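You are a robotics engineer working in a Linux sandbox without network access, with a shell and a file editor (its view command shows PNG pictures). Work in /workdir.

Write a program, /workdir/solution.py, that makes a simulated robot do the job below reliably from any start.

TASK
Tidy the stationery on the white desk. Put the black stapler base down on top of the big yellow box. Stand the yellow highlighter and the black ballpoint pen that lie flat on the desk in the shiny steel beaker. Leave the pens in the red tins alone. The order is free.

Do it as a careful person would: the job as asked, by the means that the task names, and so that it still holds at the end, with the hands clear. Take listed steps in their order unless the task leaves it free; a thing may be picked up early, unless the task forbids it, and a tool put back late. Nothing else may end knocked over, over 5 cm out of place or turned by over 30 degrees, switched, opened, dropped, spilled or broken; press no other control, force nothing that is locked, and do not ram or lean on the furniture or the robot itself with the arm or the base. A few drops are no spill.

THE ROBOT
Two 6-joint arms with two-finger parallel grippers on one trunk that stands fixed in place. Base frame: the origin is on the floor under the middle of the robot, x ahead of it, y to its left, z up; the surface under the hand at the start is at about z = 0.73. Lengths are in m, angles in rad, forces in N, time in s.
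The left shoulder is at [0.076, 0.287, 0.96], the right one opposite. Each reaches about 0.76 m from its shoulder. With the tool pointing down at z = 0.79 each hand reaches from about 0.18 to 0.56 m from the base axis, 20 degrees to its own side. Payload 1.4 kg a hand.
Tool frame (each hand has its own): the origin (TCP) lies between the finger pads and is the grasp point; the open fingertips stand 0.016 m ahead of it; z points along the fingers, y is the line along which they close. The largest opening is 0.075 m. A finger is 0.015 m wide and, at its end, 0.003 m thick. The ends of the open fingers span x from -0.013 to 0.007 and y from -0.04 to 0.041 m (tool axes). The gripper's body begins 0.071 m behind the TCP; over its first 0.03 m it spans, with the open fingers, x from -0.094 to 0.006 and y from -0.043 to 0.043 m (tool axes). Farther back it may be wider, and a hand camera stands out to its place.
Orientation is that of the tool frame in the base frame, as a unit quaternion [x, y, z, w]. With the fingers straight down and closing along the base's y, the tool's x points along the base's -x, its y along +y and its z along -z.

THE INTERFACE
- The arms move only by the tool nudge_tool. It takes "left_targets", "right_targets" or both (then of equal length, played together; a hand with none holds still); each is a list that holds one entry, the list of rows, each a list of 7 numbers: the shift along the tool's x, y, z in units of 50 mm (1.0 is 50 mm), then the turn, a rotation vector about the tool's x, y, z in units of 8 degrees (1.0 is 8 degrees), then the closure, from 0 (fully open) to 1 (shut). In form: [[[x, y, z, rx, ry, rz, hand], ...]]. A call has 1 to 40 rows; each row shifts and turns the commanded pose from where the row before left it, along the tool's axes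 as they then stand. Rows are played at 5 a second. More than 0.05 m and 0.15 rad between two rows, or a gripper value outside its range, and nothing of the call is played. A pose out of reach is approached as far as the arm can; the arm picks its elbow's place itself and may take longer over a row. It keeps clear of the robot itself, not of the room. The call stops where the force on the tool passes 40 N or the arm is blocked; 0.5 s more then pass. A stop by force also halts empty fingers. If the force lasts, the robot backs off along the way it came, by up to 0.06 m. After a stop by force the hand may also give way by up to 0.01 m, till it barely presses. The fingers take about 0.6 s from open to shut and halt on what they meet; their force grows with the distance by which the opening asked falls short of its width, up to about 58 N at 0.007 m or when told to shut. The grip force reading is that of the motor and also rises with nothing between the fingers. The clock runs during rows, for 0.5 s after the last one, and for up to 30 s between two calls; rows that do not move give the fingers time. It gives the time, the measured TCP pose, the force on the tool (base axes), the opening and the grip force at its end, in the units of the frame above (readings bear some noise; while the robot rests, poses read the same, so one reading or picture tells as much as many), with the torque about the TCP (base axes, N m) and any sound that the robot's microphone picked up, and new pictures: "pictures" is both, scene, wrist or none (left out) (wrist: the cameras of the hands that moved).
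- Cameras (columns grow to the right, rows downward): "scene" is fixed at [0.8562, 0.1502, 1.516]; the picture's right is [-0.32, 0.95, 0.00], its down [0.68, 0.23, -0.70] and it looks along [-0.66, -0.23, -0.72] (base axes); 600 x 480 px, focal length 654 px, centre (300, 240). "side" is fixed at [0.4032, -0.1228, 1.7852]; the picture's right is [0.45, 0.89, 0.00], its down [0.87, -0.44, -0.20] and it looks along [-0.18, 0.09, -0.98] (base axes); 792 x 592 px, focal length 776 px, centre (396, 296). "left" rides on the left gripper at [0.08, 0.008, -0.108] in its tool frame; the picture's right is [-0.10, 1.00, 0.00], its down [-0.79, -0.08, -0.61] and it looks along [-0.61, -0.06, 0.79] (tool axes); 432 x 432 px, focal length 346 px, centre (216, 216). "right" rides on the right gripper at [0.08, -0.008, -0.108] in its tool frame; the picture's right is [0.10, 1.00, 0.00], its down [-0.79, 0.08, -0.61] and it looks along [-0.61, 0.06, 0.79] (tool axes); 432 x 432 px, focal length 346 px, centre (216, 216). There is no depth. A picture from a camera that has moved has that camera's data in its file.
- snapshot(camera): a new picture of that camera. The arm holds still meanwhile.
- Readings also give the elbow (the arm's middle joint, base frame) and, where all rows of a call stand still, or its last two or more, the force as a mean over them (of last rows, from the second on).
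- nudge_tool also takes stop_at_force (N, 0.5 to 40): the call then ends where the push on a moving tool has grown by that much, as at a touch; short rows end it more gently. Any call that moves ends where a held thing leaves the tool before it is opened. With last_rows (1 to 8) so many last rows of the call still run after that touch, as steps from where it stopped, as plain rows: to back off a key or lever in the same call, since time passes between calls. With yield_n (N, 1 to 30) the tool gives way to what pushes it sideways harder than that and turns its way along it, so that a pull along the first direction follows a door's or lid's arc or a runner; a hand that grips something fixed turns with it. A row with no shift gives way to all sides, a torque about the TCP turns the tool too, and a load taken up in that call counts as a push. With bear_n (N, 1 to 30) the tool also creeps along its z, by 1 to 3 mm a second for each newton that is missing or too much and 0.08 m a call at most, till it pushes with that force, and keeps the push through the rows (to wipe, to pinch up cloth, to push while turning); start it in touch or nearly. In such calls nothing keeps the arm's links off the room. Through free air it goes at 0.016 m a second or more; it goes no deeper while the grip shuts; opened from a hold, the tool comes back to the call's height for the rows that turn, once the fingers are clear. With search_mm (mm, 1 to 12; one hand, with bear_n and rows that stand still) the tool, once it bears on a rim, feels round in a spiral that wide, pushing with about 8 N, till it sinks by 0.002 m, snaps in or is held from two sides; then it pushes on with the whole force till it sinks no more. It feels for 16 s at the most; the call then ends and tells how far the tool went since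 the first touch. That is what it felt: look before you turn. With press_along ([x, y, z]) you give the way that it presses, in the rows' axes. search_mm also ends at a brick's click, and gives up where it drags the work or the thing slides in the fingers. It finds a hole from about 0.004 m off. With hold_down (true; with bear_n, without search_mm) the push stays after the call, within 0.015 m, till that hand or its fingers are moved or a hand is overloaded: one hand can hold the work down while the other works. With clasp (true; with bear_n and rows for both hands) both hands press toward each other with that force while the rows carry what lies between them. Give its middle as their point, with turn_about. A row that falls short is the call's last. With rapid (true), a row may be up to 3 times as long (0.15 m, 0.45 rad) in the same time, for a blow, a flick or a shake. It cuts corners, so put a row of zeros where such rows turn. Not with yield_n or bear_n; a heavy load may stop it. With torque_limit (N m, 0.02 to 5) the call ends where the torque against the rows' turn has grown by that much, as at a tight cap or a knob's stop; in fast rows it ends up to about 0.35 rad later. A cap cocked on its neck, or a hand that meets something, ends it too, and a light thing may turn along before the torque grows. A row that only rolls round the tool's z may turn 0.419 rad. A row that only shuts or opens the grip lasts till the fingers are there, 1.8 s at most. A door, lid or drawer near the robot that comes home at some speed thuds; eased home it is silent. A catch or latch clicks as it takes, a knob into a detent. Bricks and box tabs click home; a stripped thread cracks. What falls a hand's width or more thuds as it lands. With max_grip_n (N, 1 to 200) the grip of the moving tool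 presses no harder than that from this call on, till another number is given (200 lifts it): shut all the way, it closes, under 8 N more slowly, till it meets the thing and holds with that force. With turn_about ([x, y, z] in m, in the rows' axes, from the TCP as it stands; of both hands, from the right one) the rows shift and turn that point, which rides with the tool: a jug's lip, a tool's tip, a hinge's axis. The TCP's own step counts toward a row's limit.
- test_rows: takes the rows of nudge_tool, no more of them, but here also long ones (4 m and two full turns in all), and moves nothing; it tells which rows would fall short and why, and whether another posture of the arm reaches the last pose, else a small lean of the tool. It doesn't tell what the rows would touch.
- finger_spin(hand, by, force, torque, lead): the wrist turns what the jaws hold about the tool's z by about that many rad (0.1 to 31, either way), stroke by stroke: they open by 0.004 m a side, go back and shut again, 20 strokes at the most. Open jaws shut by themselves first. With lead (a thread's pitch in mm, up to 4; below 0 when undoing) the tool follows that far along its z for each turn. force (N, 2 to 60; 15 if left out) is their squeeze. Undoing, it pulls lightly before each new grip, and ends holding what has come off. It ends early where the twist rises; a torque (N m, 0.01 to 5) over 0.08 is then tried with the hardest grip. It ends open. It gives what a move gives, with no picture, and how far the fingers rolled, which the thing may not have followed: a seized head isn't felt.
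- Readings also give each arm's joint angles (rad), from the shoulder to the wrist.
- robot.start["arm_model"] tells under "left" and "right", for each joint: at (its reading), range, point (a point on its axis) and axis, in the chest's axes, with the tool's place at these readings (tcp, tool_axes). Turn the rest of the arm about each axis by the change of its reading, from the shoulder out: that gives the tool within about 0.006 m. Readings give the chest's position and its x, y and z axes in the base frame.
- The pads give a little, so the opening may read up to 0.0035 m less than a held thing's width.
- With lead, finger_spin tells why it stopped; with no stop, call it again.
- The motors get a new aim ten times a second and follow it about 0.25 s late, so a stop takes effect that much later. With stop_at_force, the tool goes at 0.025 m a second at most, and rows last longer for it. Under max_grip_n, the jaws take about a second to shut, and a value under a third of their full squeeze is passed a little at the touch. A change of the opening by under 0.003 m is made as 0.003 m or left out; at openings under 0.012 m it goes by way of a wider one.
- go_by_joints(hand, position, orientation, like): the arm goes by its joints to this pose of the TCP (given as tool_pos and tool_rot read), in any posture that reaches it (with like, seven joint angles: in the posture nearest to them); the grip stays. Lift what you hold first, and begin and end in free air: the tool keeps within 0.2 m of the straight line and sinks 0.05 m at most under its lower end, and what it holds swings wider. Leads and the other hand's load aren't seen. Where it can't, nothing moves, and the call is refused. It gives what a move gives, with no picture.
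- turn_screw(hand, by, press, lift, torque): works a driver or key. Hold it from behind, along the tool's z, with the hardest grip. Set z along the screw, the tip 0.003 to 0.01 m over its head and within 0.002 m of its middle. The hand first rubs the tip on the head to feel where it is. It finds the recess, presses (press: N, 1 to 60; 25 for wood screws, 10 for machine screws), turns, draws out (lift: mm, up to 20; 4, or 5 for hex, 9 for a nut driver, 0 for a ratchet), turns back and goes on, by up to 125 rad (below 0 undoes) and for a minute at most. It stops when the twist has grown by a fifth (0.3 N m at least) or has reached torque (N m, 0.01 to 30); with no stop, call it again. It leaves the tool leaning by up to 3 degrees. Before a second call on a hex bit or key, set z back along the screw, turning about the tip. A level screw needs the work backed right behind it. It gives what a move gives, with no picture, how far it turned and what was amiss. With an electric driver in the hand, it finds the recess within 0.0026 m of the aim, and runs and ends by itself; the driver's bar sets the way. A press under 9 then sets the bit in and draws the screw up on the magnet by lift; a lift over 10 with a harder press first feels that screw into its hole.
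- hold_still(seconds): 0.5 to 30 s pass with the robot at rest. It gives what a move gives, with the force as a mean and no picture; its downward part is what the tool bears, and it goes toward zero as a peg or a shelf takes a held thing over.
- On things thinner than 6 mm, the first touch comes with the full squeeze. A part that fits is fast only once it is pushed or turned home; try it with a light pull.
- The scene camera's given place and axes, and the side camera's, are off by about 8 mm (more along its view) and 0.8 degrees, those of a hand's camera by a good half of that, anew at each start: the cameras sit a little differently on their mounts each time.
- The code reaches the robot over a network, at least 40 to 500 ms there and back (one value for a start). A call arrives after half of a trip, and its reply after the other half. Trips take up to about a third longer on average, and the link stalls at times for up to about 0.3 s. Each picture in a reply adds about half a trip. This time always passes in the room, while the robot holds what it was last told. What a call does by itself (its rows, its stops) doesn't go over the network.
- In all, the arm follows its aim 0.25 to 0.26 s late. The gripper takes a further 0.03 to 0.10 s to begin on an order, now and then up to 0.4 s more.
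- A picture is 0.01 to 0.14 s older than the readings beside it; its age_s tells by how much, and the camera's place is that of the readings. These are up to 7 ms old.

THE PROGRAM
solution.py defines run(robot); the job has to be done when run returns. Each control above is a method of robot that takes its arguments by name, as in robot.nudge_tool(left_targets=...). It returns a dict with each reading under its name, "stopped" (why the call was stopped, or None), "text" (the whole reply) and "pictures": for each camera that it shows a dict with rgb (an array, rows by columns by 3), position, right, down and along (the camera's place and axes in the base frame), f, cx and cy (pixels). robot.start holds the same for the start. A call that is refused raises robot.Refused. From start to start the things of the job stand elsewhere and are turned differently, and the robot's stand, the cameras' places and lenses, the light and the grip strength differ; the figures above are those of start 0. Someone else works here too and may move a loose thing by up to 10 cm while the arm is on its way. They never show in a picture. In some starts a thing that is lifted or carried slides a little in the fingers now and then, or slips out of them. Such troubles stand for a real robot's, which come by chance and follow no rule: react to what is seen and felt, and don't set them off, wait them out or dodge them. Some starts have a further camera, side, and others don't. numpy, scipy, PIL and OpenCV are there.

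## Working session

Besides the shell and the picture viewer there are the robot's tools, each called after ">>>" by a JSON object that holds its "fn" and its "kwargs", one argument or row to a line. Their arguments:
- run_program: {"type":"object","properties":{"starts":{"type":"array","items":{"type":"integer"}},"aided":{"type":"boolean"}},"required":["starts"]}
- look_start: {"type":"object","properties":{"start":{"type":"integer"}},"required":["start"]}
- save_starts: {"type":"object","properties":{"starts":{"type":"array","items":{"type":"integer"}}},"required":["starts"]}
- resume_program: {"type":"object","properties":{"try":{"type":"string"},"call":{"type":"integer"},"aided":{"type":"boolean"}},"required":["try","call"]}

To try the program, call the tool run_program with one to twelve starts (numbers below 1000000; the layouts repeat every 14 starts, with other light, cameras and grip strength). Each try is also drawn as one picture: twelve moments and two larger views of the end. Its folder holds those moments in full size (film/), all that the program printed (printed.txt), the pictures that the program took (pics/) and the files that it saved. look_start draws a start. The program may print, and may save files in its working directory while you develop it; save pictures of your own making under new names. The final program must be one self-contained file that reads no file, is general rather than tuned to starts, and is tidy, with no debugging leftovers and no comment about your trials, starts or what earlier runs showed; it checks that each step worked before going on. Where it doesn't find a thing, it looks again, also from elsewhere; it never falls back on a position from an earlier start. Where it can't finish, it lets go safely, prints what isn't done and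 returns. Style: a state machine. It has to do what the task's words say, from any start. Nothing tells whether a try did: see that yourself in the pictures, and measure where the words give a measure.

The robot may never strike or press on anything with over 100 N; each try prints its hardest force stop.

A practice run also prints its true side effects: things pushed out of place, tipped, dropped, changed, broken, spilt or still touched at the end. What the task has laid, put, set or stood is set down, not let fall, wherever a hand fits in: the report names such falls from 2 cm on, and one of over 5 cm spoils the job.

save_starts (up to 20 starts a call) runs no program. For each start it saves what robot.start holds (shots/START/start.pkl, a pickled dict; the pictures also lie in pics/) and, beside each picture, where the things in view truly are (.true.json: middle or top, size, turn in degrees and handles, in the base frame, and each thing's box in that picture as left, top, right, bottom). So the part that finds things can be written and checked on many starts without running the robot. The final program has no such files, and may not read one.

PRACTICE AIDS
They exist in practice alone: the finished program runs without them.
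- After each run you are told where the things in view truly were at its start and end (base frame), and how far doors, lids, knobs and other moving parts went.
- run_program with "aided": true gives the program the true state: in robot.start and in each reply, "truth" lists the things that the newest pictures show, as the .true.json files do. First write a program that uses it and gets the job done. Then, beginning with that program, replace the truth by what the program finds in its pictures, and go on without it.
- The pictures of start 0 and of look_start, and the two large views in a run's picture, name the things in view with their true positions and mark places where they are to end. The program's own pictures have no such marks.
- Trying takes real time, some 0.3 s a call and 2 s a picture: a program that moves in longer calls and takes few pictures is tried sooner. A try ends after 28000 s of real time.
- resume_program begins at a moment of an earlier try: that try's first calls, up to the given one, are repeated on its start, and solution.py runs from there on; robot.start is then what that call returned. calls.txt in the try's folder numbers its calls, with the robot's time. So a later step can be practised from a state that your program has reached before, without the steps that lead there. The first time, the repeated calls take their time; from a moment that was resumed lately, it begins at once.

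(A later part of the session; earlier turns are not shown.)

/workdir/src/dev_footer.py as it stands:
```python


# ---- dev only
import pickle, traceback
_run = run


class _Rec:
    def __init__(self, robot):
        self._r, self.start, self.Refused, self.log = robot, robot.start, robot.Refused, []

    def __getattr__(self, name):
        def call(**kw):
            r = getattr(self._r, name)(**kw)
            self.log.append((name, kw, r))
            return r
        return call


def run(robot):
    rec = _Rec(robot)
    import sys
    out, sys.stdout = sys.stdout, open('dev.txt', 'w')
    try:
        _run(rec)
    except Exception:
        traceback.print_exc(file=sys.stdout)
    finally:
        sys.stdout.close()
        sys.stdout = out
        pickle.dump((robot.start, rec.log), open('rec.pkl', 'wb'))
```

>>> {"fn": "run_program", "kwargs": {
  "starts": [14,16,17,18,19,20,21,22,23,25,26,27],
  "aided": true
}}

```text
start 14: the program ran to its end; ended at 266 s after 182 calls; force stops 0; side effects: none; picture: runs/010_start14/film.png
truly, at the start (base frame, m): stapler middle [0.267, 0.055, 0.746], turned 68.0 degrees; photo paper box middle [0.361, 0.226, 0.755], turned -1.0 degrees; highlighter middle [0.36, -0.322, 0.739], turned -72.0 degrees; steel beaker middle [0.433, -0.055, 0.785], turned -66.0 degrees; ballpoint pen middle [0.434, 0.087, 0.735], turned 71.0 degrees; stapler arm middle [0.268, 0.056, 0.771], turned to -0.0 degrees (shut 0.0, open 9.0); keyboard ctrl key middle [0.533, 0.128, 0.743], slid to -0.0 (shut 0.0, open 0.003); keyboard fn key middle [0.534, 0.099, 0.743], slid to -0.0 (shut 0.0, open 0.003); keyboard alt key middle [0.536, 0.07, 0.743], slid to -0.0 (shut 0.0, open 0.003); keyboard shift key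 middle [0.555, 0.119, 0.743], slid to -0.0 (shut 0.0, open 0.003); keyboard y key middle [0.556, 0.086, 0.743], slid to -0.0 (shut 0.0, open 0.003); keyboard x key middle [0.557, 0.066, 0.743], slid to -0.0 (shut 0.0, open 0.003); keyboard caps key middle [0.576, 0.125, 0.743], slid to -0.0 (shut 0.0, open 0.003); keyboard c key middle [0.557, 0.047, 0.743], slid to -0.0 (shut 0.0, open 0.003); keyboard left key middle [0.541, -0.088, 0.743], slid to -0.0 (shut 0.0, open 0.003); keyboard right key middle [0.542, -0.126, 0.743], slid to -0.0 (shut 0.0, open 0.003)
truly, at the end (base frame, m): stapler middle [0.364, 0.226, 0.796], turned 179.0 degrees; photo paper box middle [0.361, 0.226, 0.755], turned -1.0 degrees; highlighter middle [0.427, -0.06, 0.791], turned 152.0 degrees; steel beaker middle [0.433, -0.055, 0.785], turned -66.0 degrees; ballpoint pen middle [0.431, -0.03, 0.804], turned 73.0 degrees; document folder middle [0.4, -0.548, 0.747], turned -88.0 degrees; document folder middle [0.4, -0.548, 0.74], turned -89.0 degrees; document folder middle [0.4, -0.548, 0.733], turned -91.0 degrees; stapler arm middle [0.363, 0.226, 0.821], turned to -0.0 degrees (shut 0.0, open 9.0); sticky note pad middle [0.5, -0.55, 0.755], turned -65.0 degrees; headset middle [0.599, 0.548, 0.759], turned -82.0 degrees; computer mouse middle [0.54, -0.29, 0.749], turned -10.0 degrees
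truly, parts that move: stapler arm turns from 0 (shut) to 9 (open) degrees: -0 at the start, -0 to -0 on the way, -0 at the end; keyboard ctrl key slides from 0 (shut) to 3 (open) mm: -0 at the start, -0 to -0 on the way, -0 at the end; keyboard fn key slides from 0 (shut) to 3 (open) mm: -0 at the start, -0 to -0 on the way, -0 at the end; keyboard alt key slides from 0 (shut) to 3 (open) mm: -0 at the start, -0 to -0 on the way, -0 at the end; keyboard shift key slides from 0 (shut) to 3 (open) mm: -0 at the start, -0 to -0 on the way, -0 at the end; keyboard y key slides from 0 (shut) to 3 (open) mm: -0 at the start, -0 to -0 on the way, -0 at the end; keyboard x key slides from 0 (shut) to 3 (open) mm: -0 at the start, -0 to -0 on the way, -0 at the end; keyboard caps key slides from 0 (shut) to 3 (open) mm: -0 at the start, -0 to -0 on the way, -0 at the end

start 16: the program ran to its end; ended at 266 s after 144 calls; force stops 0; side effects: none; picture: runs/010_start16/film.png
truly, at the start (base frame, m): stapler middle [0.522, 0.042, 0.746], turned -86.0 degrees; photo paper box middle [0.46, 0.27, 0.755], turned -32.0 degrees; highlighter middle [0.382, -0.228, 0.739], turned -58.0 degrees; steel beaker middle [0.508, -0.117, 0.785], turned 61.0 degrees; ballpoint pen middle [0.582, 0.141, 0.735], turned -95.0 degrees; stapler arm middle [0.522, 0.041, 0.771], turned to -0.0 degrees (shut 0.0, open 9.0)
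truly, at the end (base frame, m): stapler middle [0.462, 0.272, 0.796], turned -32.0 degrees; photo paper box middle [0.46, 0.27, 0.755], turned -32.0 degrees; highlighter middle [0.522, -0.121, 0.792], turned -49.0 degrees; steel beaker middle [0.508, -0.117, 0.785], turned 60.0 degrees; ballpoint pen middle [0.513, -0.113, 0.803], turned 115.0 degrees; stapler arm middle [0.463, 0.271, 0.821], turned to -0.0 degrees (shut 0.0, open 9.0); document folder middle [0.5, -0.548, 0.747], turned -88.0 degrees; document folder middle [0.5, -0.548, 0.74], turned -89.0 degrees; document folder middle [0.5, -0.548, 0.733], turned -91.0 degrees
truly, parts that move: stapler arm turns from 0 (shut) to 9 (open) degrees: -0 at the start, -0 to -0 on the way, -0 at the end; keyboard ctrl key slides from 0 (shut) to 3 (open) mm: -0 at the start, -0 to -0 on the way, -0 at the end; keyboard fn key slides from 0 (shut) to 3 (open) mm: -0 at the start, -0 to -0 on the way, -0 at the end; keyboard shift key slides from 0 (shut) to 3 (open) mm: -0 at the start, -0 to -0 on the way, -0 at the end; keyboard caps key slides from 0 (shut) to 3 (open) mm: -0 at the start, -0 to -0 on the way, -0 at the end; keyboard alt key slides from 0 (shut) to 3 (open) mm: -0 at the start, -0 to -0 on the way, -0 at the end; keyboard y key slides from 0 (shut) to 3 (open) mm: -0 at the start, -0 to -0 on the way, -0 at the end; keyboard tab key slides from 0 (shut) to 3 (open) mm: -0 at the start, -0 to -0 on the way, -0 at the end

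start 17: the program ran to its end; ended at 206 s after 143 calls; force stops 0; side effects: none; picture: runs/010_start17/film.png
truly, at the start (base frame, m): stapler middle [0.381, 0.132, 0.746], turned 106.0 degrees; photo paper box middle [0.38, 0.31, 0.755], turned 158.0 degrees; highlighter middle [0.428, -0.22, 0.739], turned 44.0 degrees; steel beaker middle [0.496, -0.048, 0.785], turned -92.0 degrees; ballpoint pen middle [0.607, 0.25, 0.735], turned 115.0 degrees; computer mouse middle [0.59, -0.29, 0.749], turned -10.0 degrees; stapler arm middle [0.381, 0.133, 0.771], turned to -0.0 degrees (shut 0.0, open 9.0); document folder middle [0.45, -0.548, 0.747], turned -88.0 degrees; document folder middle [0.45, -0.548, 0.74], turned -89.0 degrees; document folder middle [0.45, -0.548, 0.733], turned -91.0 degrees; keyboard right key middle [0.592, -0.126, 0.743], slid to -0.0 (shut 0.0, open 0.003); keyboard down key middle [0.613, -0.125, 0.743], slid to -0.0 (shut 0.0, open 0.003); sticky note pad middle [0.55, -0.55, 0.755], turned -65.0 degrees; keyboard left key middle [0.591, -0.088, 0.743], slid to -0.0 (shut 0.0, open 0.003); keyboard up key middle [0.612, -0.087, 0.743], slid to -0.0 (shut 0.0, open 0.003); enter key middle [0.645, -0.124, 0.743], slid to -0.0 (shut 0.0, open 0.003)
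truly, at the end (base frame, m): stapler middle [0.382, 0.309, 0.796], turned 158.0 degrees; photo paper box middle [0.38, 0.31, 0.755], turned 158.0 degrees; highlighter middle [0.503, -0.037, 0.792], turned 85.0 degrees; steel beaker middle [0.496, -0.048, 0.785], turned -92.0 degrees; ballpoint pen middle [0.512, -0.049, 0.801], turned 38.0 degrees; stapler arm middle [0.381, 0.31, 0.821], turned to -0.0 degrees (shut 0.0, open 9.0); document folder middle [0.45, -0.548, 0.747], turned -88.0 degrees; document folder middle [0.45, -0.548, 0.74], turned -89.0 degrees; document folder middle [0.45, -0.548, 0.733], turned -91.0 degrees; thick envelope middle [0.4, 0.765, 0.744], turned -93.0 degrees; sticky note pad middle [0.55, -0.55, 0.755], turned -65.0 degrees; notebook middle [0.39, 0.788, 0.736], turned -90.0 degrees
truly, parts that move: stapler arm turns from 0 (shut) to 9 (open) degrees: -0 at the start, -0 to -0 on the way, -0 at the end; keyboard right key slides from 0 (shut) to 3 (open) mm: -0 at the start, -0 to -0 on the way, -0 at the end; keyboard down key slides from 0 (shut) to 3 (open) mm: -0 at the start, -0 to -0 on the way, -0 at the end; keyboard left key slides from 0 (shut) to 3 (open) mm: -0 at the start, -0 to -0 on the way, -0 at the end; keyboard up key slides from 0 (shut) to 3 (open) mm: -0 at the start, -0 to -0 on the way, -0 at the end; enter key slides from 0 (shut) to 3 (open) mm: -0 at the start, -0 to -0 on the way, -0 at the end; keyboard del key slides from 0 (shut) to 3 (open) mm: -0 at the start, -0 to -0 on the way, -0 at the end; keyboard ctrl key slides from 0 (shut) to 3 (open) mm: -0 at the start, -0 to -0 on the way, -0 at the end

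start 18: the program ran to its end; ended at 212 s after 144 calls; force stops 0; side effects: none; picture: runs/010_start18/film.png
truly, at the start (base frame, m): stapler middle [0.321, 0.123, 0.746], turned 141.0 degrees; photo paper box middle [0.303, 0.31, 0.755], turned 107.0 degrees; highlighter middle [0.298, -0.256, 0.739], turned 166.0 degrees; steel beaker middle [0.414, -0.131, 0.785], turned -177.0 degrees; ballpoint pen middle [0.558, 0.281, 0.735], turned -19.0 degrees; computer mouse middle [0.54, -0.24, 0.749], turned -10.0 degrees; document folder middle [0.4, -0.498, 0.747], turned -88.0 degrees; document folder middle [0.4, -0.498, 0.74], turned -89.0 degrees; document folder middle [0.4, -0.498, 0.733], turned -91.0 degrees; sticky note pad middle [0.5, -0.5, 0.755], turned -65.0 degrees; stapler arm middle [0.32, 0.124, 0.771], turned to -0.0 degrees (shut 0.0, open 9.0); lid middle [0.68, -0.335, 0.833], turned -90.0 degrees; keyboard right key middle [0.542, -0.076, 0.743], slid to -0.0 (shut 0.0, open 0.003); glue bottle middle [0.68, -0.335, 0.784], turned -90.0 degrees; keyboard down key middle [0.563, -0.075, 0.743], slid to -0.0 (shut 0.0, open 0.003); pencil middle [0.699, -0.378, 0.819], turned 94.0 degrees
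truly, at the end (base frame, m): stapler middle [0.303, 0.312, 0.796], turned 107.0 degrees; photo paper box middle [0.303, 0.31, 0.755], turned 107.0 degrees; highlighter middle [0.418, -0.146, 0.792], turned 147.0 degrees; steel beaker middle [0.414, -0.131, 0.785], turned -177.0 degrees; ballpoint pen middle [0.397, -0.127, 0.804], turned -39.0 degrees; stapler arm middle [0.303, 0.314, 0.821], turned to -0.0 degrees (shut 0.0, open 9.0); document folder middle [0.4, -0.498, 0.747], turned -88.0 degrees; document folder middle [0.4, -0.498, 0.74], turned -89.0 degrees; document folder middle [0.4, -0.498, 0.733], turned -91.0 degrees; sticky note pad middle [0.5, -0.5, 0.755], turned -65.0 degrees; thick envelope middle [0.35, 0.815, 0.744], turned -93.0 degrees
truly, parts that move: stapler arm turns from 0 (shut) to 9 (open) degrees: -0 at the start, -0 to 0.9 on the way, -0 at the end; keyboard right key slides from 0 (shut) to 3 (open) mm: -0 at the start, -0 to -0 on the way, -0 at the end; keyboard down key slides from 0 (shut) to 3 (open) mm: -0 at the start, -0 to -0 on the way, -0 at the end; keyboard left key slides from 0 (shut) to 3 (open) mm: -0 at the start, -0 to -0 on the way, -0 at the end; keyboard ctrl key slides from 0 (shut) to 3 (open) mm: -0 at the start, -0 to -0 on the way, -0 at the end; keyboard shift key slides from 0 (shut) to 3 (open) mm: -0 at the start, -0 to -0 on the way, -0 at the end; keyboard fn key slides from 0 (shut) to 3 (open) mm: -0 at the start, -0 to -0 on the way, -0 at the end; keyboard caps key slides from 0 (shut) to 3 (open) mm: -0 at the start, -0 to -0 on the way, -0 at the end

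start 19: the program ran to its end; ended at 263 s after 143 calls; force stops 0; side effects: none; picture: runs/010_start19/film.png
truly, at the start (base frame, m): stapler middle [0.313, 0.046, 0.746], turned 34.0 degrees; photo paper box middle [0.311, 0.275, 0.755], turned 173.0 degrees; highlighter middle [0.408, -0.151, 0.739], turned 60.0 degrees; steel beaker middle [0.452, -0.035, 0.785], turned 108.0 degrees; ballpoint pen middle [0.475, 0.228, 0.735], turned -107.0 degrees; computer mouse middle [0.54, -0.24, 0.749], turned -10.0 degrees; document folder middle [0.4, -0.498, 0.747], turned -88.0 degrees; document folder middle [0.4, -0.498, 0.74], turned -89.0 degrees; document folder middle [0.4, -0.498, 0.733], turned -91.0 degrees; sticky note pad middle [0.5, -0.5, 0.755], turned -65.0 degrees; lid middle [0.68, -0.335, 0.833], turned -90.0 degrees; stapler arm middle [0.314, 0.047, 0.771], turned to -0.0 degrees (shut 0.0, open 9.0); keyboard right key middle [0.542, -0.076, 0.743], slid to -0.0 (shut 0.0, open 0.003); glue bottle middle [0.68, -0.335, 0.784], turned -90.0 degrees; keyboard down key middle [0.563, -0.075, 0.743], slid to -0.0 (shut 0.0, open 0.003); pencil middle [0.699, -0.378, 0.819], turned 94.0 degrees
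truly, at the end (base frame, m): stapler middle [0.312, 0.275, 0.796], turned -7.0 degrees; photo paper box middle [0.311, 0.275, 0.755], turned 173.0 degrees; highlighter middle [0.468, -0.037, 0.792], turned 161.0 degrees; steel beaker middle [0.452, -0.035, 0.785], turned 108.0 degrees; ballpoint pen middle [0.452, -0.047, 0.804], turned -74.0 degrees; stapler arm middle [0.313, 0.275, 0.821], turned to -0.0 degrees (shut 0.0, open 9.0); document folder middle [0.4, -0.498, 0.747], turned -88.0 degrees; document folder middle [0.4, -0.498, 0.74], turned -89.0 degrees; document folder middle [0.4, -0.498, 0.733], turned -91.0 degrees; sticky note pad middle [0.5, -0.5, 0.755], turned -65.0 degrees
truly, parts that move: stapler arm turns from 0 (shut) to 9 (open) degrees: -0 at the start, -0 to -0 on the way, -0 at the end; keyboard right key slides from 0 (shut) to 3 (open) mm: -0 at the start, -0 to -0 on the way, -0 at the end; keyboard down key slides from 0 (shut) to 3 (open) mm: -0 at the start, -0 to -0 on the way, -0 at the end; keyboard left key slides from 0 (shut) to 3 (open) mm: -0 at the start, -0 to -0 on the way, -0 at the end; keyboard ctrl key slides from 0 (shut) to 3 (open) mm: -0 at the start, -0 to -0 on the way, -0 at the end; keyboard shift key slides from 0 (shut) to 3 (open) mm: -0 at the start, -0 to -0 on the way, -0 at the end; keyboard fn key slides from 0 (shut) to 3 (open) mm: -0 at the start, -0 to -0 on the way, -0 at the end; keyboard caps key slides from 0 (shut) to 3 (open) mm: -0 at the start, -0 to -0 on the way, -0 at the end

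start 20: the program ran to its end; ended at 255 s after 177 calls; force stops 0; side effects: none; picture: runs/010_start20/film.png
truly, at the start (base frame, m): stapler middle [0.291, -0.051, 0.746], turned 77.0 degrees; photo paper box middle [0.321, 0.302, 0.755], turned 75.0 degrees; highlighter middle [0.318, -0.304, 0.739], turned -172.0 degrees; steel beaker middle [0.448, -0.052, 0.785], turned 31.0 degrees; ballpoint pen middle [0.571, 0.235, 0.735], turned 137.0 degrees; computer mouse middle [0.54, -0.29, 0.749], turned -10.0 degrees; keyboard right key middle [0.542, -0.126, 0.743], slid to -0.0 (shut 0.0, open 0.003); keyboard down key middle [0.563, -0.125, 0.743], slid to -0.0 (shut 0.0, open 0.003); document folder middle [0.4, -0.548, 0.747], turned -88.0 degrees; document folder middle [0.4, -0.548, 0.74], turned -89.0 degrees; document folder middle [0.4, -0.548, 0.733], turned -91.0 degrees; stapler arm middle [0.291, -0.05, 0.771], turned to -0.0 degrees (shut 0.0, open 9.0); keyboard left key middle [0.541, -0.088, 0.743], slid to -0.0 (shut 0.0, open 0.003); sticky note pad middle [0.5, -0.55, 0.755], turned -65.0 degrees; enter key middle [0.595, -0.124, 0.743], slid to -0.0 (shut 0.0, open 0.003); lid middle [0.68, -0.385, 0.833], turned -90.0 degrees
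truly, at the end (base frame, m): stapler middle [0.323, 0.302, 0.796], turned 74.0 degrees; photo paper box middle [0.321, 0.303, 0.755], turned 75.0 degrees; highlighter middle [0.442, -0.065, 0.792], turned 82.0 degrees; steel beaker middle [0.448, -0.051, 0.785], turned 31.0 degrees; ballpoint pen middle [0.447, -0.053, 0.803], turned -105.0 degrees; stapler arm middle [0.323, 0.303, 0.821], turned to -0.0 degrees (shut 0.0, open 9.0); document folder middle [0.4, -0.548, 0.747], turned -88.0 degrees; document folder middle [0.4, -0.548, 0.74], turned -89.0 degrees; document folder middle [0.4, -0.548, 0.733], turned -91.0 degrees; sticky note pad middle [0.5, -0.55, 0.755], turned -65.0 degrees; thick envelope middle [0.35, 0.765, 0.744], turned -93.0 degrees; notebook middle [0.34, 0.788, 0.736], turned -90.0 degrees; headset middle [0.599, 0.548, 0.759], turned -82.0 degrees
truly, parts that move: keyboard right key slides from 0 (shut) to 3 (open) mm: -0 at the start, -0 to -0 on the way, -0 at the end; keyboard down key slides from 0 (shut) to 3 (open) mm: -0 at the start, -0 to -0 on the way, -0 at the end; stapler arm turns from 0 (shut) to 9 (open) degrees: -0 at the start, -0 to -0 on the way, -0 at the end; keyboard left key slides from 0 (shut) to 3 (open) mm: -0 at the start, -0 to -0 on the way, -0 at the end; enter key slides from 0 (shut) to 3 (open) mm: -0 at the start, -0 to -0 on the way, -0 at the end; keyboard ctrl key slides from 0 (shut) to 3 (open) mm: -0 at the start, -0 to -0 on the way, -0 at the end; keyboard shift key slides from 0 (shut) to 3 (open) mm: -0 at the start, -0 to -0 on the way, -0 at the end; keyboard fn key slides from 0 (shut) to 3 (open) mm: -0 at the start, -0 to -0 on the way, -0 at the end

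start 21: the program ran to its end; ended at 258 s after 194 calls; force stops 0; side effects: none; picture: runs/010_start21/film.png
truly, at the start (base frame, m): stapler middle [0.308, -0.041, 0.746], turned -180.0 degrees; photo paper box middle [0.309, 0.314, 0.755], turned 12.0 degrees; highlighter middle [0.42, -0.24, 0.739], turned -150.0 degrees; steel beaker middle [0.444, -0.04, 0.785], turned -11.0 degrees; ballpoint pen middle [0.457, 0.241, 0.735], turned -75.0 degrees; computer mouse middle [0.54, -0.24, 0.749], turned -10.0 degrees; document folder middle [0.4, -0.498, 0.747], turned -88.0 degrees; document folder middle [0.4, -0.498, 0.74], turned -89.0 degrees; document folder middle [0.4, -0.498, 0.733], turned -91.0 degrees; sticky note pad middle [0.5, -0.5, 0.755], turned -65.0 degrees; lid middle [0.68, -0.335, 0.833], turned -90.0 degrees; stapler arm middle [0.307, -0.041, 0.771], turned to -0.0 degrees (shut 0.0, open 9.0); keyboard right key middle [0.542, -0.076, 0.743], slid to -0.0 (shut 0.0, open 0.003); glue bottle middle [0.68, -0.335, 0.784], turned -90.0 degrees; keyboard down key middle [0.563, -0.075, 0.743], slid to -0.0 (shut 0.0, open 0.003); pencil middle [0.699, -0.378, 0.819], turned 94.0 degrees
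truly, at the end (base frame, m): stapler middle [0.31, 0.313, 0.796], turned -168.0 degrees; photo paper box middle [0.309, 0.314, 0.755], turned 12.0 degrees; highlighter middle [0.453, -0.051, 0.792], turned -24.0 degrees; steel beaker middle [0.444, -0.04, 0.785], turned -11.0 degrees; ballpoint pen middle [0.431, -0.045, 0.801], turned -116.0 degrees; stapler arm middle [0.308, 0.312, 0.821], turned to -0.0 degrees (shut 0.0, open 9.0); document folder middle [0.4, -0.498, 0.747], turned -88.0 degrees; document folder middle [0.4, -0.498, 0.74], turned -89.0 degrees; document folder middle [0.4, -0.498, 0.733], turned -91.0 degrees; sticky note pad middle [0.5, -0.5, 0.755], turned -65.0 degrees
truly, parts that move: stapler arm turns from 0 (shut) to 9 (open) degrees: -0 at the start, -0 to -0 on the way, -0 at the end; keyboard right key slides from 0 (shut) to 3 (open) mm: -0 at the start, -0 to -0 on the way, -0 at the end; keyboard down key slides from 0 (shut) to 3 (open) mm: -0 at the start, -0 to -0 on the way, -0 at the end; keyboard ctrl key slides from 0 (shut) to 3 (open) mm: -0 at the start, -0 to -0 on the way, -0 at the end; keyboard shift key slides from 0 (shut) to 3 (open) mm: -0 at the start, -0 to -0 on the way, -0 at the end; keyboard fn key slides from 0 (shut) to 3 (open) mm: -0 at the start, -0 to -0 on the way, -0 at the end; keyboard caps key slides from 0 (shut) to 3 (open) mm: -0 at the start, -0 to -0 on the way, -0 at the end; keyboard y key slides from 0 (shut) to 3 (open) mm: -0 at the start, -0 to -0 on the way, -0 at the end

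start 22: the program ran to its end; ended at 248 s after 178 calls; force stops 0; side effects: none; picture: runs/010_start22/film.png
truly, at the start (base frame, m): stapler middle [0.305, 0.027, 0.746], turned -85.0 degrees; photo paper box middle [0.392, 0.31, 0.755], turned -104.0 degrees; highlighter middle [0.393, -0.232, 0.739], turned 171.0 degrees; steel beaker middle [0.486, 0.002, 0.785], turned -6.0 degrees; ballpoint pen middle [0.571, 0.345, 0.735], turned -74.0 degrees; document folder middle [0.45, -0.498, 0.747], turned -88.0 degrees; computer mouse middle [0.59, -0.24, 0.749], turned -10.0 degrees; document folder middle [0.45, -0.498, 0.74], turned -89.0 degrees; document folder middle [0.45, -0.498, 0.733], turned -91.0 degrees; sticky note pad middle [0.55, -0.5, 0.755], turned -65.0 degrees; keyboard right key middle [0.592, -0.076, 0.743], slid to -0.0 (shut 0.0, open 0.003); lid middle [0.73, -0.335, 0.833], turned -90.0 degrees; stapler arm middle [0.305, 0.026, 0.771], turned to -0.0 degrees (shut 0.0, open 9.0); keyboard down key middle [0.613, -0.075, 0.743], slid to -0.0 (shut 0.0, open 0.003); glue bottle middle [0.73, -0.335, 0.784], turned -90.0 degrees; keyboard left key middle [0.591, -0.038, 0.743], slid to -0.0 (shut 0.0, open 0.003)
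truly, at the end (base frame, m): stapler middle [0.392, 0.309, 0.796], turned -105.0 degrees; photo paper box middle [0.392, 0.31, 0.755], turned -104.0 degrees; highlighter middle [0.48, -0.003, 0.791], turned 86.0 degrees; steel beaker middle [0.486, 0.002, 0.785], turned -6.0 degrees; ballpoint pen middle [0.494, 0.011, 0.804], turned -92.0 degrees; stapler arm middle [0.392, 0.308, 0.821], turned to -0.0 degrees (shut 0.0, open 9.0); document folder middle [0.45, -0.498, 0.747], turned -88.0 degrees; document folder middle [0.45, -0.498, 0.74], turned -89.0 degrees; document folder middle [0.45, -0.498, 0.733], turned -91.0 degrees; sticky note pad middle [0.55, -0.5, 0.755], turned -65.0 degrees
truly, parts that move: keyboard right key slides from 0 (shut) to 3 (open) mm: -0 at the start, -0 to -0 on the way, -0 at the end; stapler arm turns from 0 (shut) to 9 (open) degrees: -0 at the start, -0 to 0.1 on the way, -0 at the end; keyboard down key slides from 0 (shut) to 3 (open) mm: -0 at the start, -0 to -0 on the way, -0 at the end; keyboard left key slides from 0 (shut) to 3 (open) mm: -0 at the start, -0 to -0 on the way, -0 at the end; keyboard ctrl key slides from 0 (shut) to 3 (open) mm: -0 at the start, -0 to -0 on the way, -0 at the end; keyboard fn key slides from 0 (shut) to 3 (open) mm: -0 at the start, -0 to -0 on the way, -0 at the end; keyboard shift key slides from 0 (shut) to 3 (open) mm: -0 at the start, -0 to -0 on the way, -0 at the end; keyboard caps key slides from 0 (shut) to 3 (open) mm: -0 at the start, -0 to -0 on the way, -0 at the end

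start 23: the program ran to its end; ended at 228 s after 144 calls; force stops 0; side effects: none; picture: runs/010_start23/film.png
truly, at the start (base frame, m): stapler middle [0.433, 0.023, 0.746], turned -94.0 degrees; photo paper box middle [0.351, 0.195, 0.755], turned 176.0 degrees; highlighter middle [0.407, -0.29, 0.739], turned 44.0 degrees; steel beaker middle [0.427, -0.158, 0.785], turned -28.0 degrees; ballpoint pen middle [0.562, 0.228, 0.735], turned 20.0 degrees; stapler arm middle [0.433, 0.022, 0.771], turned to -0.0 degrees (shut 0.0, open 9.0); keyboard right key middle [0.592, -0.126, 0.743], slid to -0.0 (shut 0.0, open 0.003); keyboard left key middle [0.591, -0.088, 0.743], slid to -0.0 (shut 0.0, open 0.003); keyboard fn key middle [0.585, 0.099, 0.743], slid to -0.0 (shut 0.0, open 0.003); keyboard ctrl key middle [0.584, 0.128, 0.743], slid to -0.0 (shut 0.0, open 0.003); keyboard alt key middle [0.586, 0.07, 0.743], slid to -0.0 (shut 0.0, open 0.003); computer mouse middle [0.59, -0.29, 0.749], turned -10.0 degrees; keyboard down key middle [0.613, -0.126, 0.743], slid to -0.0 (shut 0.0, open 0.003); keyboard up key middle [0.612, -0.087, 0.743], slid to -0.0 (shut 0.0, open 0.003); keyboard space key middle [0.588, -0.006, 0.743], slid to -0.0 (shut 0.0, open 0.003); keyboard dot key middle [0.611, -0.054, 0.743], slid to -0.0 (shut 0.0, open 0.003)
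truly, at the end (base frame, m): stapler middle [0.352, 0.196, 0.796], turned -3.0 degrees; photo paper box middle [0.351, 0.195, 0.755], turned 176.0 degrees; highlighter middle [0.432, -0.149, 0.792], turned 90.0 degrees; steel beaker middle [0.427, -0.158, 0.785], turned -28.0 degrees; ballpoint pen middle [0.417, -0.151, 0.804], turned -158.0 degrees; document folder middle [0.45, -0.548, 0.747], turned -88.0 degrees; document folder middle [0.45, -0.548, 0.74], turned -90.0 degrees; document folder middle [0.45, -0.548, 0.733], turned -91.0 degrees; stapler arm middle [0.354, 0.196, 0.821], turned to -0.0 degrees (shut 0.0, open 9.0); thick envelope middle [0.4, 0.765, 0.744], turned -93.0 degrees; sticky note pad middle [0.55, -0.55, 0.755], turned -65.0 degrees; notebook middle [0.39, 0.788, 0.736], turned -90.0 degrees
truly, parts that move: stapler arm turns from 0 (shut) to 9 (open) degrees: -0 at the start, -0 to -0 on the way, -0 at the end; keyboard right key slides from 0 (shut) to 3 (open) mm: -0 at the start, -0 to -0 on the way, -0 at the end; keyboard left key slides from 0 (shut) to 3 (open) mm: -0 at the start, -0 to -0 on the way, -0 at the end; keyboard fn key slides from 0 (shut) to 3 (open) mm: -0 at the start, -0 to -0 on the way, -0 at the end; keyboard ctrl key slides from 0 (shut) to 3 (open) mm: -0 at the start, -0 to -0 on the way, -0 at the end; keyboard alt key slides from 0 (shut) to 3 (open) mm: -0 at the start, -0 to -0 on the way, -0 at the end; keyboard down key slides from 0 (shut) to 3 (open) mm: -0 at the start, -0 to -0 on the way, -0 at the end; keyboard up key slides from 0 (shut) to 3 (open) mm: -0 at the start, -0 to -0 on the way, -0 at the end

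start 25: the program ran to its end; ended at 347 s after 181 calls; force stops 0; side effects: none; picture: runs/010_start25/film.png
truly, at the start (base frame, m): stapler middle [0.325, -0.016, 0.746], turned -123.0 degrees; photo paper box middle [0.317, 0.296, 0.755], turned 155.0 degrees; highlighter middle [0.38, -0.21, 0.739], turned -173.0 degrees; steel beaker middle [0.442, -0.085, 0.785], turned 88.0 degrees; ballpoint pen middle [0.482, 0.227, 0.735], turned -98.0 degrees; computer mouse middle [0.54, -0.29, 0.749], turned -10.0 degrees; keyboard right key middle [0.542, -0.126, 0.743], slid to -0.0 (shut 0.0, open 0.003); document folder middle [0.4, -0.548, 0.747], turned -88.0 degrees; keyboard down key middle [0.563, -0.125, 0.743], slid to -0.0 (shut 0.0, open 0.003); document folder middle [0.4, -0.548, 0.74], turned -89.0 degrees; document folder middle [0.4, -0.548, 0.733], turned -91.0 degrees; keyboard left key middle [0.541, -0.088, 0.743], slid to -0.0 (shut 0.0, open 0.003); sticky note pad middle [0.5, -0.55, 0.755], turned -65.0 degrees; lid middle [0.68, -0.385, 0.833], turned -90.0 degrees; enter key middle [0.595, -0.124, 0.743], slid to -0.0 (shut 0.0, open 0.003); keyboard up key middle [0.562, -0.087, 0.743], slid to -0.0 (shut 0.0, open 0.003)
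truly, at the end (base frame, m): stapler middle [0.316, 0.296, 0.796], turned -25.0 degrees; photo paper box middle [0.317, 0.296, 0.755], turned 155.0 degrees; highlighter middle [0.441, -0.102, 0.792], turned -111.0 degrees; steel beaker middle [0.442, -0.085, 0.785], turned 88.0 degrees; ballpoint pen middle [0.456, -0.066, 0.804], turned 86.0 degrees; stapler arm middle [0.318, 0.296, 0.821], turned to -0.0 degrees (shut 0.0, open 9.0); document folder middle [0.4, -0.548, 0.747], turned -88.0 degrees; document folder middle [0.4, -0.548, 0.74], turned -89.0 degrees; document folder middle [0.4, -0.548, 0.733], turned -91.0 degrees; sticky note pad middle [0.5, -0.55, 0.755], turned -65.0 degrees
truly, parts that move: keyboard right key slides from 0 (shut) to 3 (open) mm: -0 at the start, -0 to -0 on the way, -0 at the end; keyboard down key slides from 0 (shut) to 3 (open) mm: -0 at the start, -0 to -0 on the way, -0 at the end; keyboard left key slides from 0 (shut) to 3 (open) mm: -0 at the start, -0 to -0 on the way, -0 at the end; enter key slides from 0 (shut) to 3 (open) mm: -0 at the start, -0 to -0 on the way, -0 at the end; keyboard up key slides from 0 (shut) to 3 (open) mm: -0 at the start, -0 to -0 on the way, -0 at the end; keyboard ctrl key slides from 0 (shut) to 3 (open) mm: -0 at the start, -0 to -0 on the way, -0 at the end; keyboard shift key slides from 0 (shut) to 3 (open) mm: -0 at the start, -0 to -0 on the way, -0 at the end; keyboard fn key slides from 0 (shut) to 3 (open) mm: -0 at the start, -0 to -0 on the way, -0 at the end

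start 26: the program ran to its end; ended at 197 s after 143 calls; force stops 0; side effects: none; picture: runs/010_start26/film.png
truly, at the start (base frame, m): stapler middle [0.305, -0.008, 0.746], turned -2.0 degrees; photo paper box middle [0.351, 0.248, 0.755], turned 31.0 degrees; highlighter middle [0.422, -0.176, 0.739], turned -2.0 degrees; steel beaker middle [0.453, -0.032, 0.785], turned 178.0 degrees; ballpoint pen middle [0.523, 0.243, 0.735], turned -94.0 degrees; computer mouse middle [0.54, -0.29, 0.749], turned -10.0 degrees; keyboard right key middle [0.542, -0.126, 0.743], slid to -0.0 (shut 0.0, open 0.003); document folder middle [0.4, -0.548, 0.747], turned -88.0 degrees; keyboard down key middle [0.563, -0.125, 0.743], slid to -0.0 (shut 0.0, open 0.003); document folder middle [0.4, -0.548, 0.74], turned -89.0 degrees; document folder middle [0.4, -0.548, 0.733], turned -91.0 degrees; keyboard left key middle [0.541, -0.088, 0.743], slid to -0.0 (shut 0.0, open 0.003); sticky note pad middle [0.5, -0.55, 0.755], turned -65.0 degrees; enter key middle [0.595, -0.124, 0.743], slid to -0.0 (shut 0.0, open 0.003); keyboard up key middle [0.562, -0.087, 0.743], slid to -0.0 (shut 0.0, open 0.003); glue bottle middle [0.68, -0.385, 0.784], turned -90.0 degrees
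truly, at the end (base frame, m): stapler middle [0.353, 0.249, 0.796], turned 31.0 degrees; photo paper box middle [0.351, 0.248, 0.755], turned 31.0 degrees; highlighter middle [0.471, -0.021, 0.792], turned 33.0 degrees; steel beaker middle [0.455, -0.031, 0.785], turned 179.0 degrees; ballpoint pen middle [0.472, -0.043, 0.803], turned -30.0 degrees; document folder middle [0.4, -0.548, 0.747], turned -88.0 degrees; document folder middle [0.4, -0.548, 0.74], turned -89.0 degrees; document folder middle [0.4, -0.548, 0.733], turned -91.0 degrees; stapler arm middle [0.354, 0.25, 0.821], turned to -0.0 degrees (shut 0.0, open 9.0); sticky note pad middle [0.5, -0.55, 0.755], turned -65.0 degrees; thick envelope middle [0.35, 0.765, 0.744], turned -93.0 degrees; notebook middle [0.34, 0.788, 0.736], turned -90.0 degrees; headset middle [0.599, 0.548, 0.759], turned -82.0 degrees
truly, parts that move: keyboard right key slides from 0 (shut) to 3 (open) mm: -0 at the start, -0 to -0 on the way, -0 at the end; keyboard down key slides from 0 (shut) to 3 (open) mm: -0 at the start, -0 to -0 on the way, -0 at the end; keyboard left key slides from 0 (shut) to 3 (open) mm: -0 at the start, -0 to -0 on the way, -0 at the end; enter key slides from 0 (shut) to 3 (open) mm: -0 at the start, -0 to -0 on the way, -0 at the end; keyboard up key slides from 0 (shut) to 3 (open) mm: -0 at the start, -0 to -0 on the way, -0 at the end; keyboard ctrl key slides from 0 (shut) to 3 (open) mm: -0 at the start, -0 to -0 on the way, -0 at the end; keyboard shift key slides from 0 (shut) to 3 (open) mm: -0 at the start, -0 to -0 on the way, -0 at the end; keyboard fn key slides from 0 (shut) to 3 (open) mm: -0 at the start, -0 to -0 on the way, -0 at the end

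start 27: the program ran to its end; ended at 261 s after 169 calls; force stops 0; side effects: none; picture: runs/010_start27/film.png
truly, at the start (base frame, m): stapler middle [0.354, 0.05, 0.746], turned -16.0 degrees; photo paper box middle [0.433, 0.305, 0.755], turned -15.0 degrees; highlighter middle [0.39, -0.184, 0.739], turned -116.0 degrees; steel beaker middle [0.451, -0.066, 0.785], turned -78.0 degrees; ballpoint pen middle [0.62, 0.187, 0.735], turned 175.0 degrees; stapler arm middle [0.355, 0.05, 0.771], turned to -0.0 degrees (shut 0.0, open 9.0); keyboard ctrl key middle [0.584, 0.128, 0.743], slid to -0.0 (shut 0.0, open 0.003); keyboard fn key middle [0.585, 0.099, 0.743], slid to -0.0 (shut 0.0, open 0.003); keyboard shift key middle [0.605, 0.119, 0.743], slid to -0.0 (shut 0.0, open 0.003); keyboard alt key middle [0.586, 0.07, 0.743], slid to -0.0 (shut 0.0, open 0.003); keyboard y key middle [0.606, 0.085, 0.743], slid to -0.0 (shut 0.0, open 0.003); keyboard caps key middle [0.626, 0.125, 0.743], slid to -0.0 (shut 0.0, open 0.003); keyboard x key middle [0.607, 0.066, 0.743], slid to -0.0 (shut 0.0, open 0.003); keyboard left key middle [0.591, -0.088, 0.743], slid to -0.0 (shut 0.0, open 0.003); keyboard a key middle [0.627, 0.096, 0.743], slid to -0.0 (shut 0.0, open 0.003); keyboard right key middle [0.592, -0.126, 0.743], slid to -0.0 (shut 0.0, open 0.003)
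truly, at the end (base frame, m): stapler middle [0.435, 0.305, 0.796], turned -15.0 degrees; photo paper box middle [0.433, 0.305, 0.755], turned -15.0 degrees; highlighter middle [0.45, -0.067, 0.792], turned -26.0 degrees; steel beaker middle [0.451, -0.066, 0.785], turned -78.0 degrees; ballpoint pen middle [0.433, -0.075, 0.802], turned -96.0 degrees; stapler arm middle [0.436, 0.304, 0.821], turned to -0.0 degrees (shut 0.0, open 9.0); document folder middle [0.45, -0.548, 0.747], turned -88.0 degrees; document folder middle [0.45, -0.548, 0.74], turned -90.0 degrees; document folder middle [0.45, -0.548, 0.733], turned -91.0 degrees; thick envelope middle [0.4, 0.765, 0.744], turned -93.0 degrees; sticky note pad middle [0.55, -0.55, 0.755], turned -65.0 degrees; notebook middle [0.39, 0.788, 0.736], turned -90.0 degrees
truly, parts that move: stapler arm turns from 0 (shut) to 9 (open) degrees: -0 at the start, -0 to -0 on the way, -0 at the end; keyboard ctrl key slides from 0 (shut) to 3 (open) mm: -0 at the start, -0 to -0 on the way, -0 at the end; keyboard fn key slides from 0 (shut) to 3 (open) mm: -0 at the start, -0 to -0 on the way, -0 at the end; keyboard shift key slides from 0 (shut) to 3 (open) mm: -0 at the start, -0 to -0 on the way, -0 at the end; keyboard alt key slides from 0 (shut) to 3 (open) mm: -0 at the start, -0 to -0 on the way, -0 at the end; keyboard y key slides from 0 (shut) to 3 (open) mm: -0 at the start, -0 to -0 on the way, -0 at the end; keyboard caps key slides from 0 (shut) to 3 (open) mm: -0 at the start, -0 to -0 on the way, -0 at the end; keyboard x key slides from 0 (shut) to 3 (open) mm: -0 at the start, -0 to -0 on the way, -0 at the end
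```

```bash
cd /workdir && ls && ls runs | tail -30 && wc -l src/*.py && cat build.sh
```

```text
__pycache__
build.sh
pics
runs
shots
solution.py
src
start0
tools
view
006_start3
006_start4
006_start5
006_start6
007_start4
008_start10
008_start11
008_start12
008_start13
008_start7
008_start8
008_start9
009_start0
009_start1
009_start10
009_start11
009_start13
009_start2
010_start14
010_start16
010_start17
010_start18
010_start19
010_start20
010_start21
010_start22
010_start23
010_start25
010_start26
010_start27
   31 src/dev_footer.py
   50 src/geo.py
  245 src/p1_geometry.py
  273 src/p2_vision.py
  108 src/p3a_survey.py
  105 src/p3b_finding.py
  305 src/p4_planning.py
   80 src/p5_driving.py
  342 src/p6_job.py
 1539 total
#!/bin/bash
cd /workdir; cat src/p[0-9]*_*.py > solution.py; [ "$1" = dev ] && cat src/dev_footer.py >> solution.py; python -m py_compile solution.py && wc -l solution.py
```

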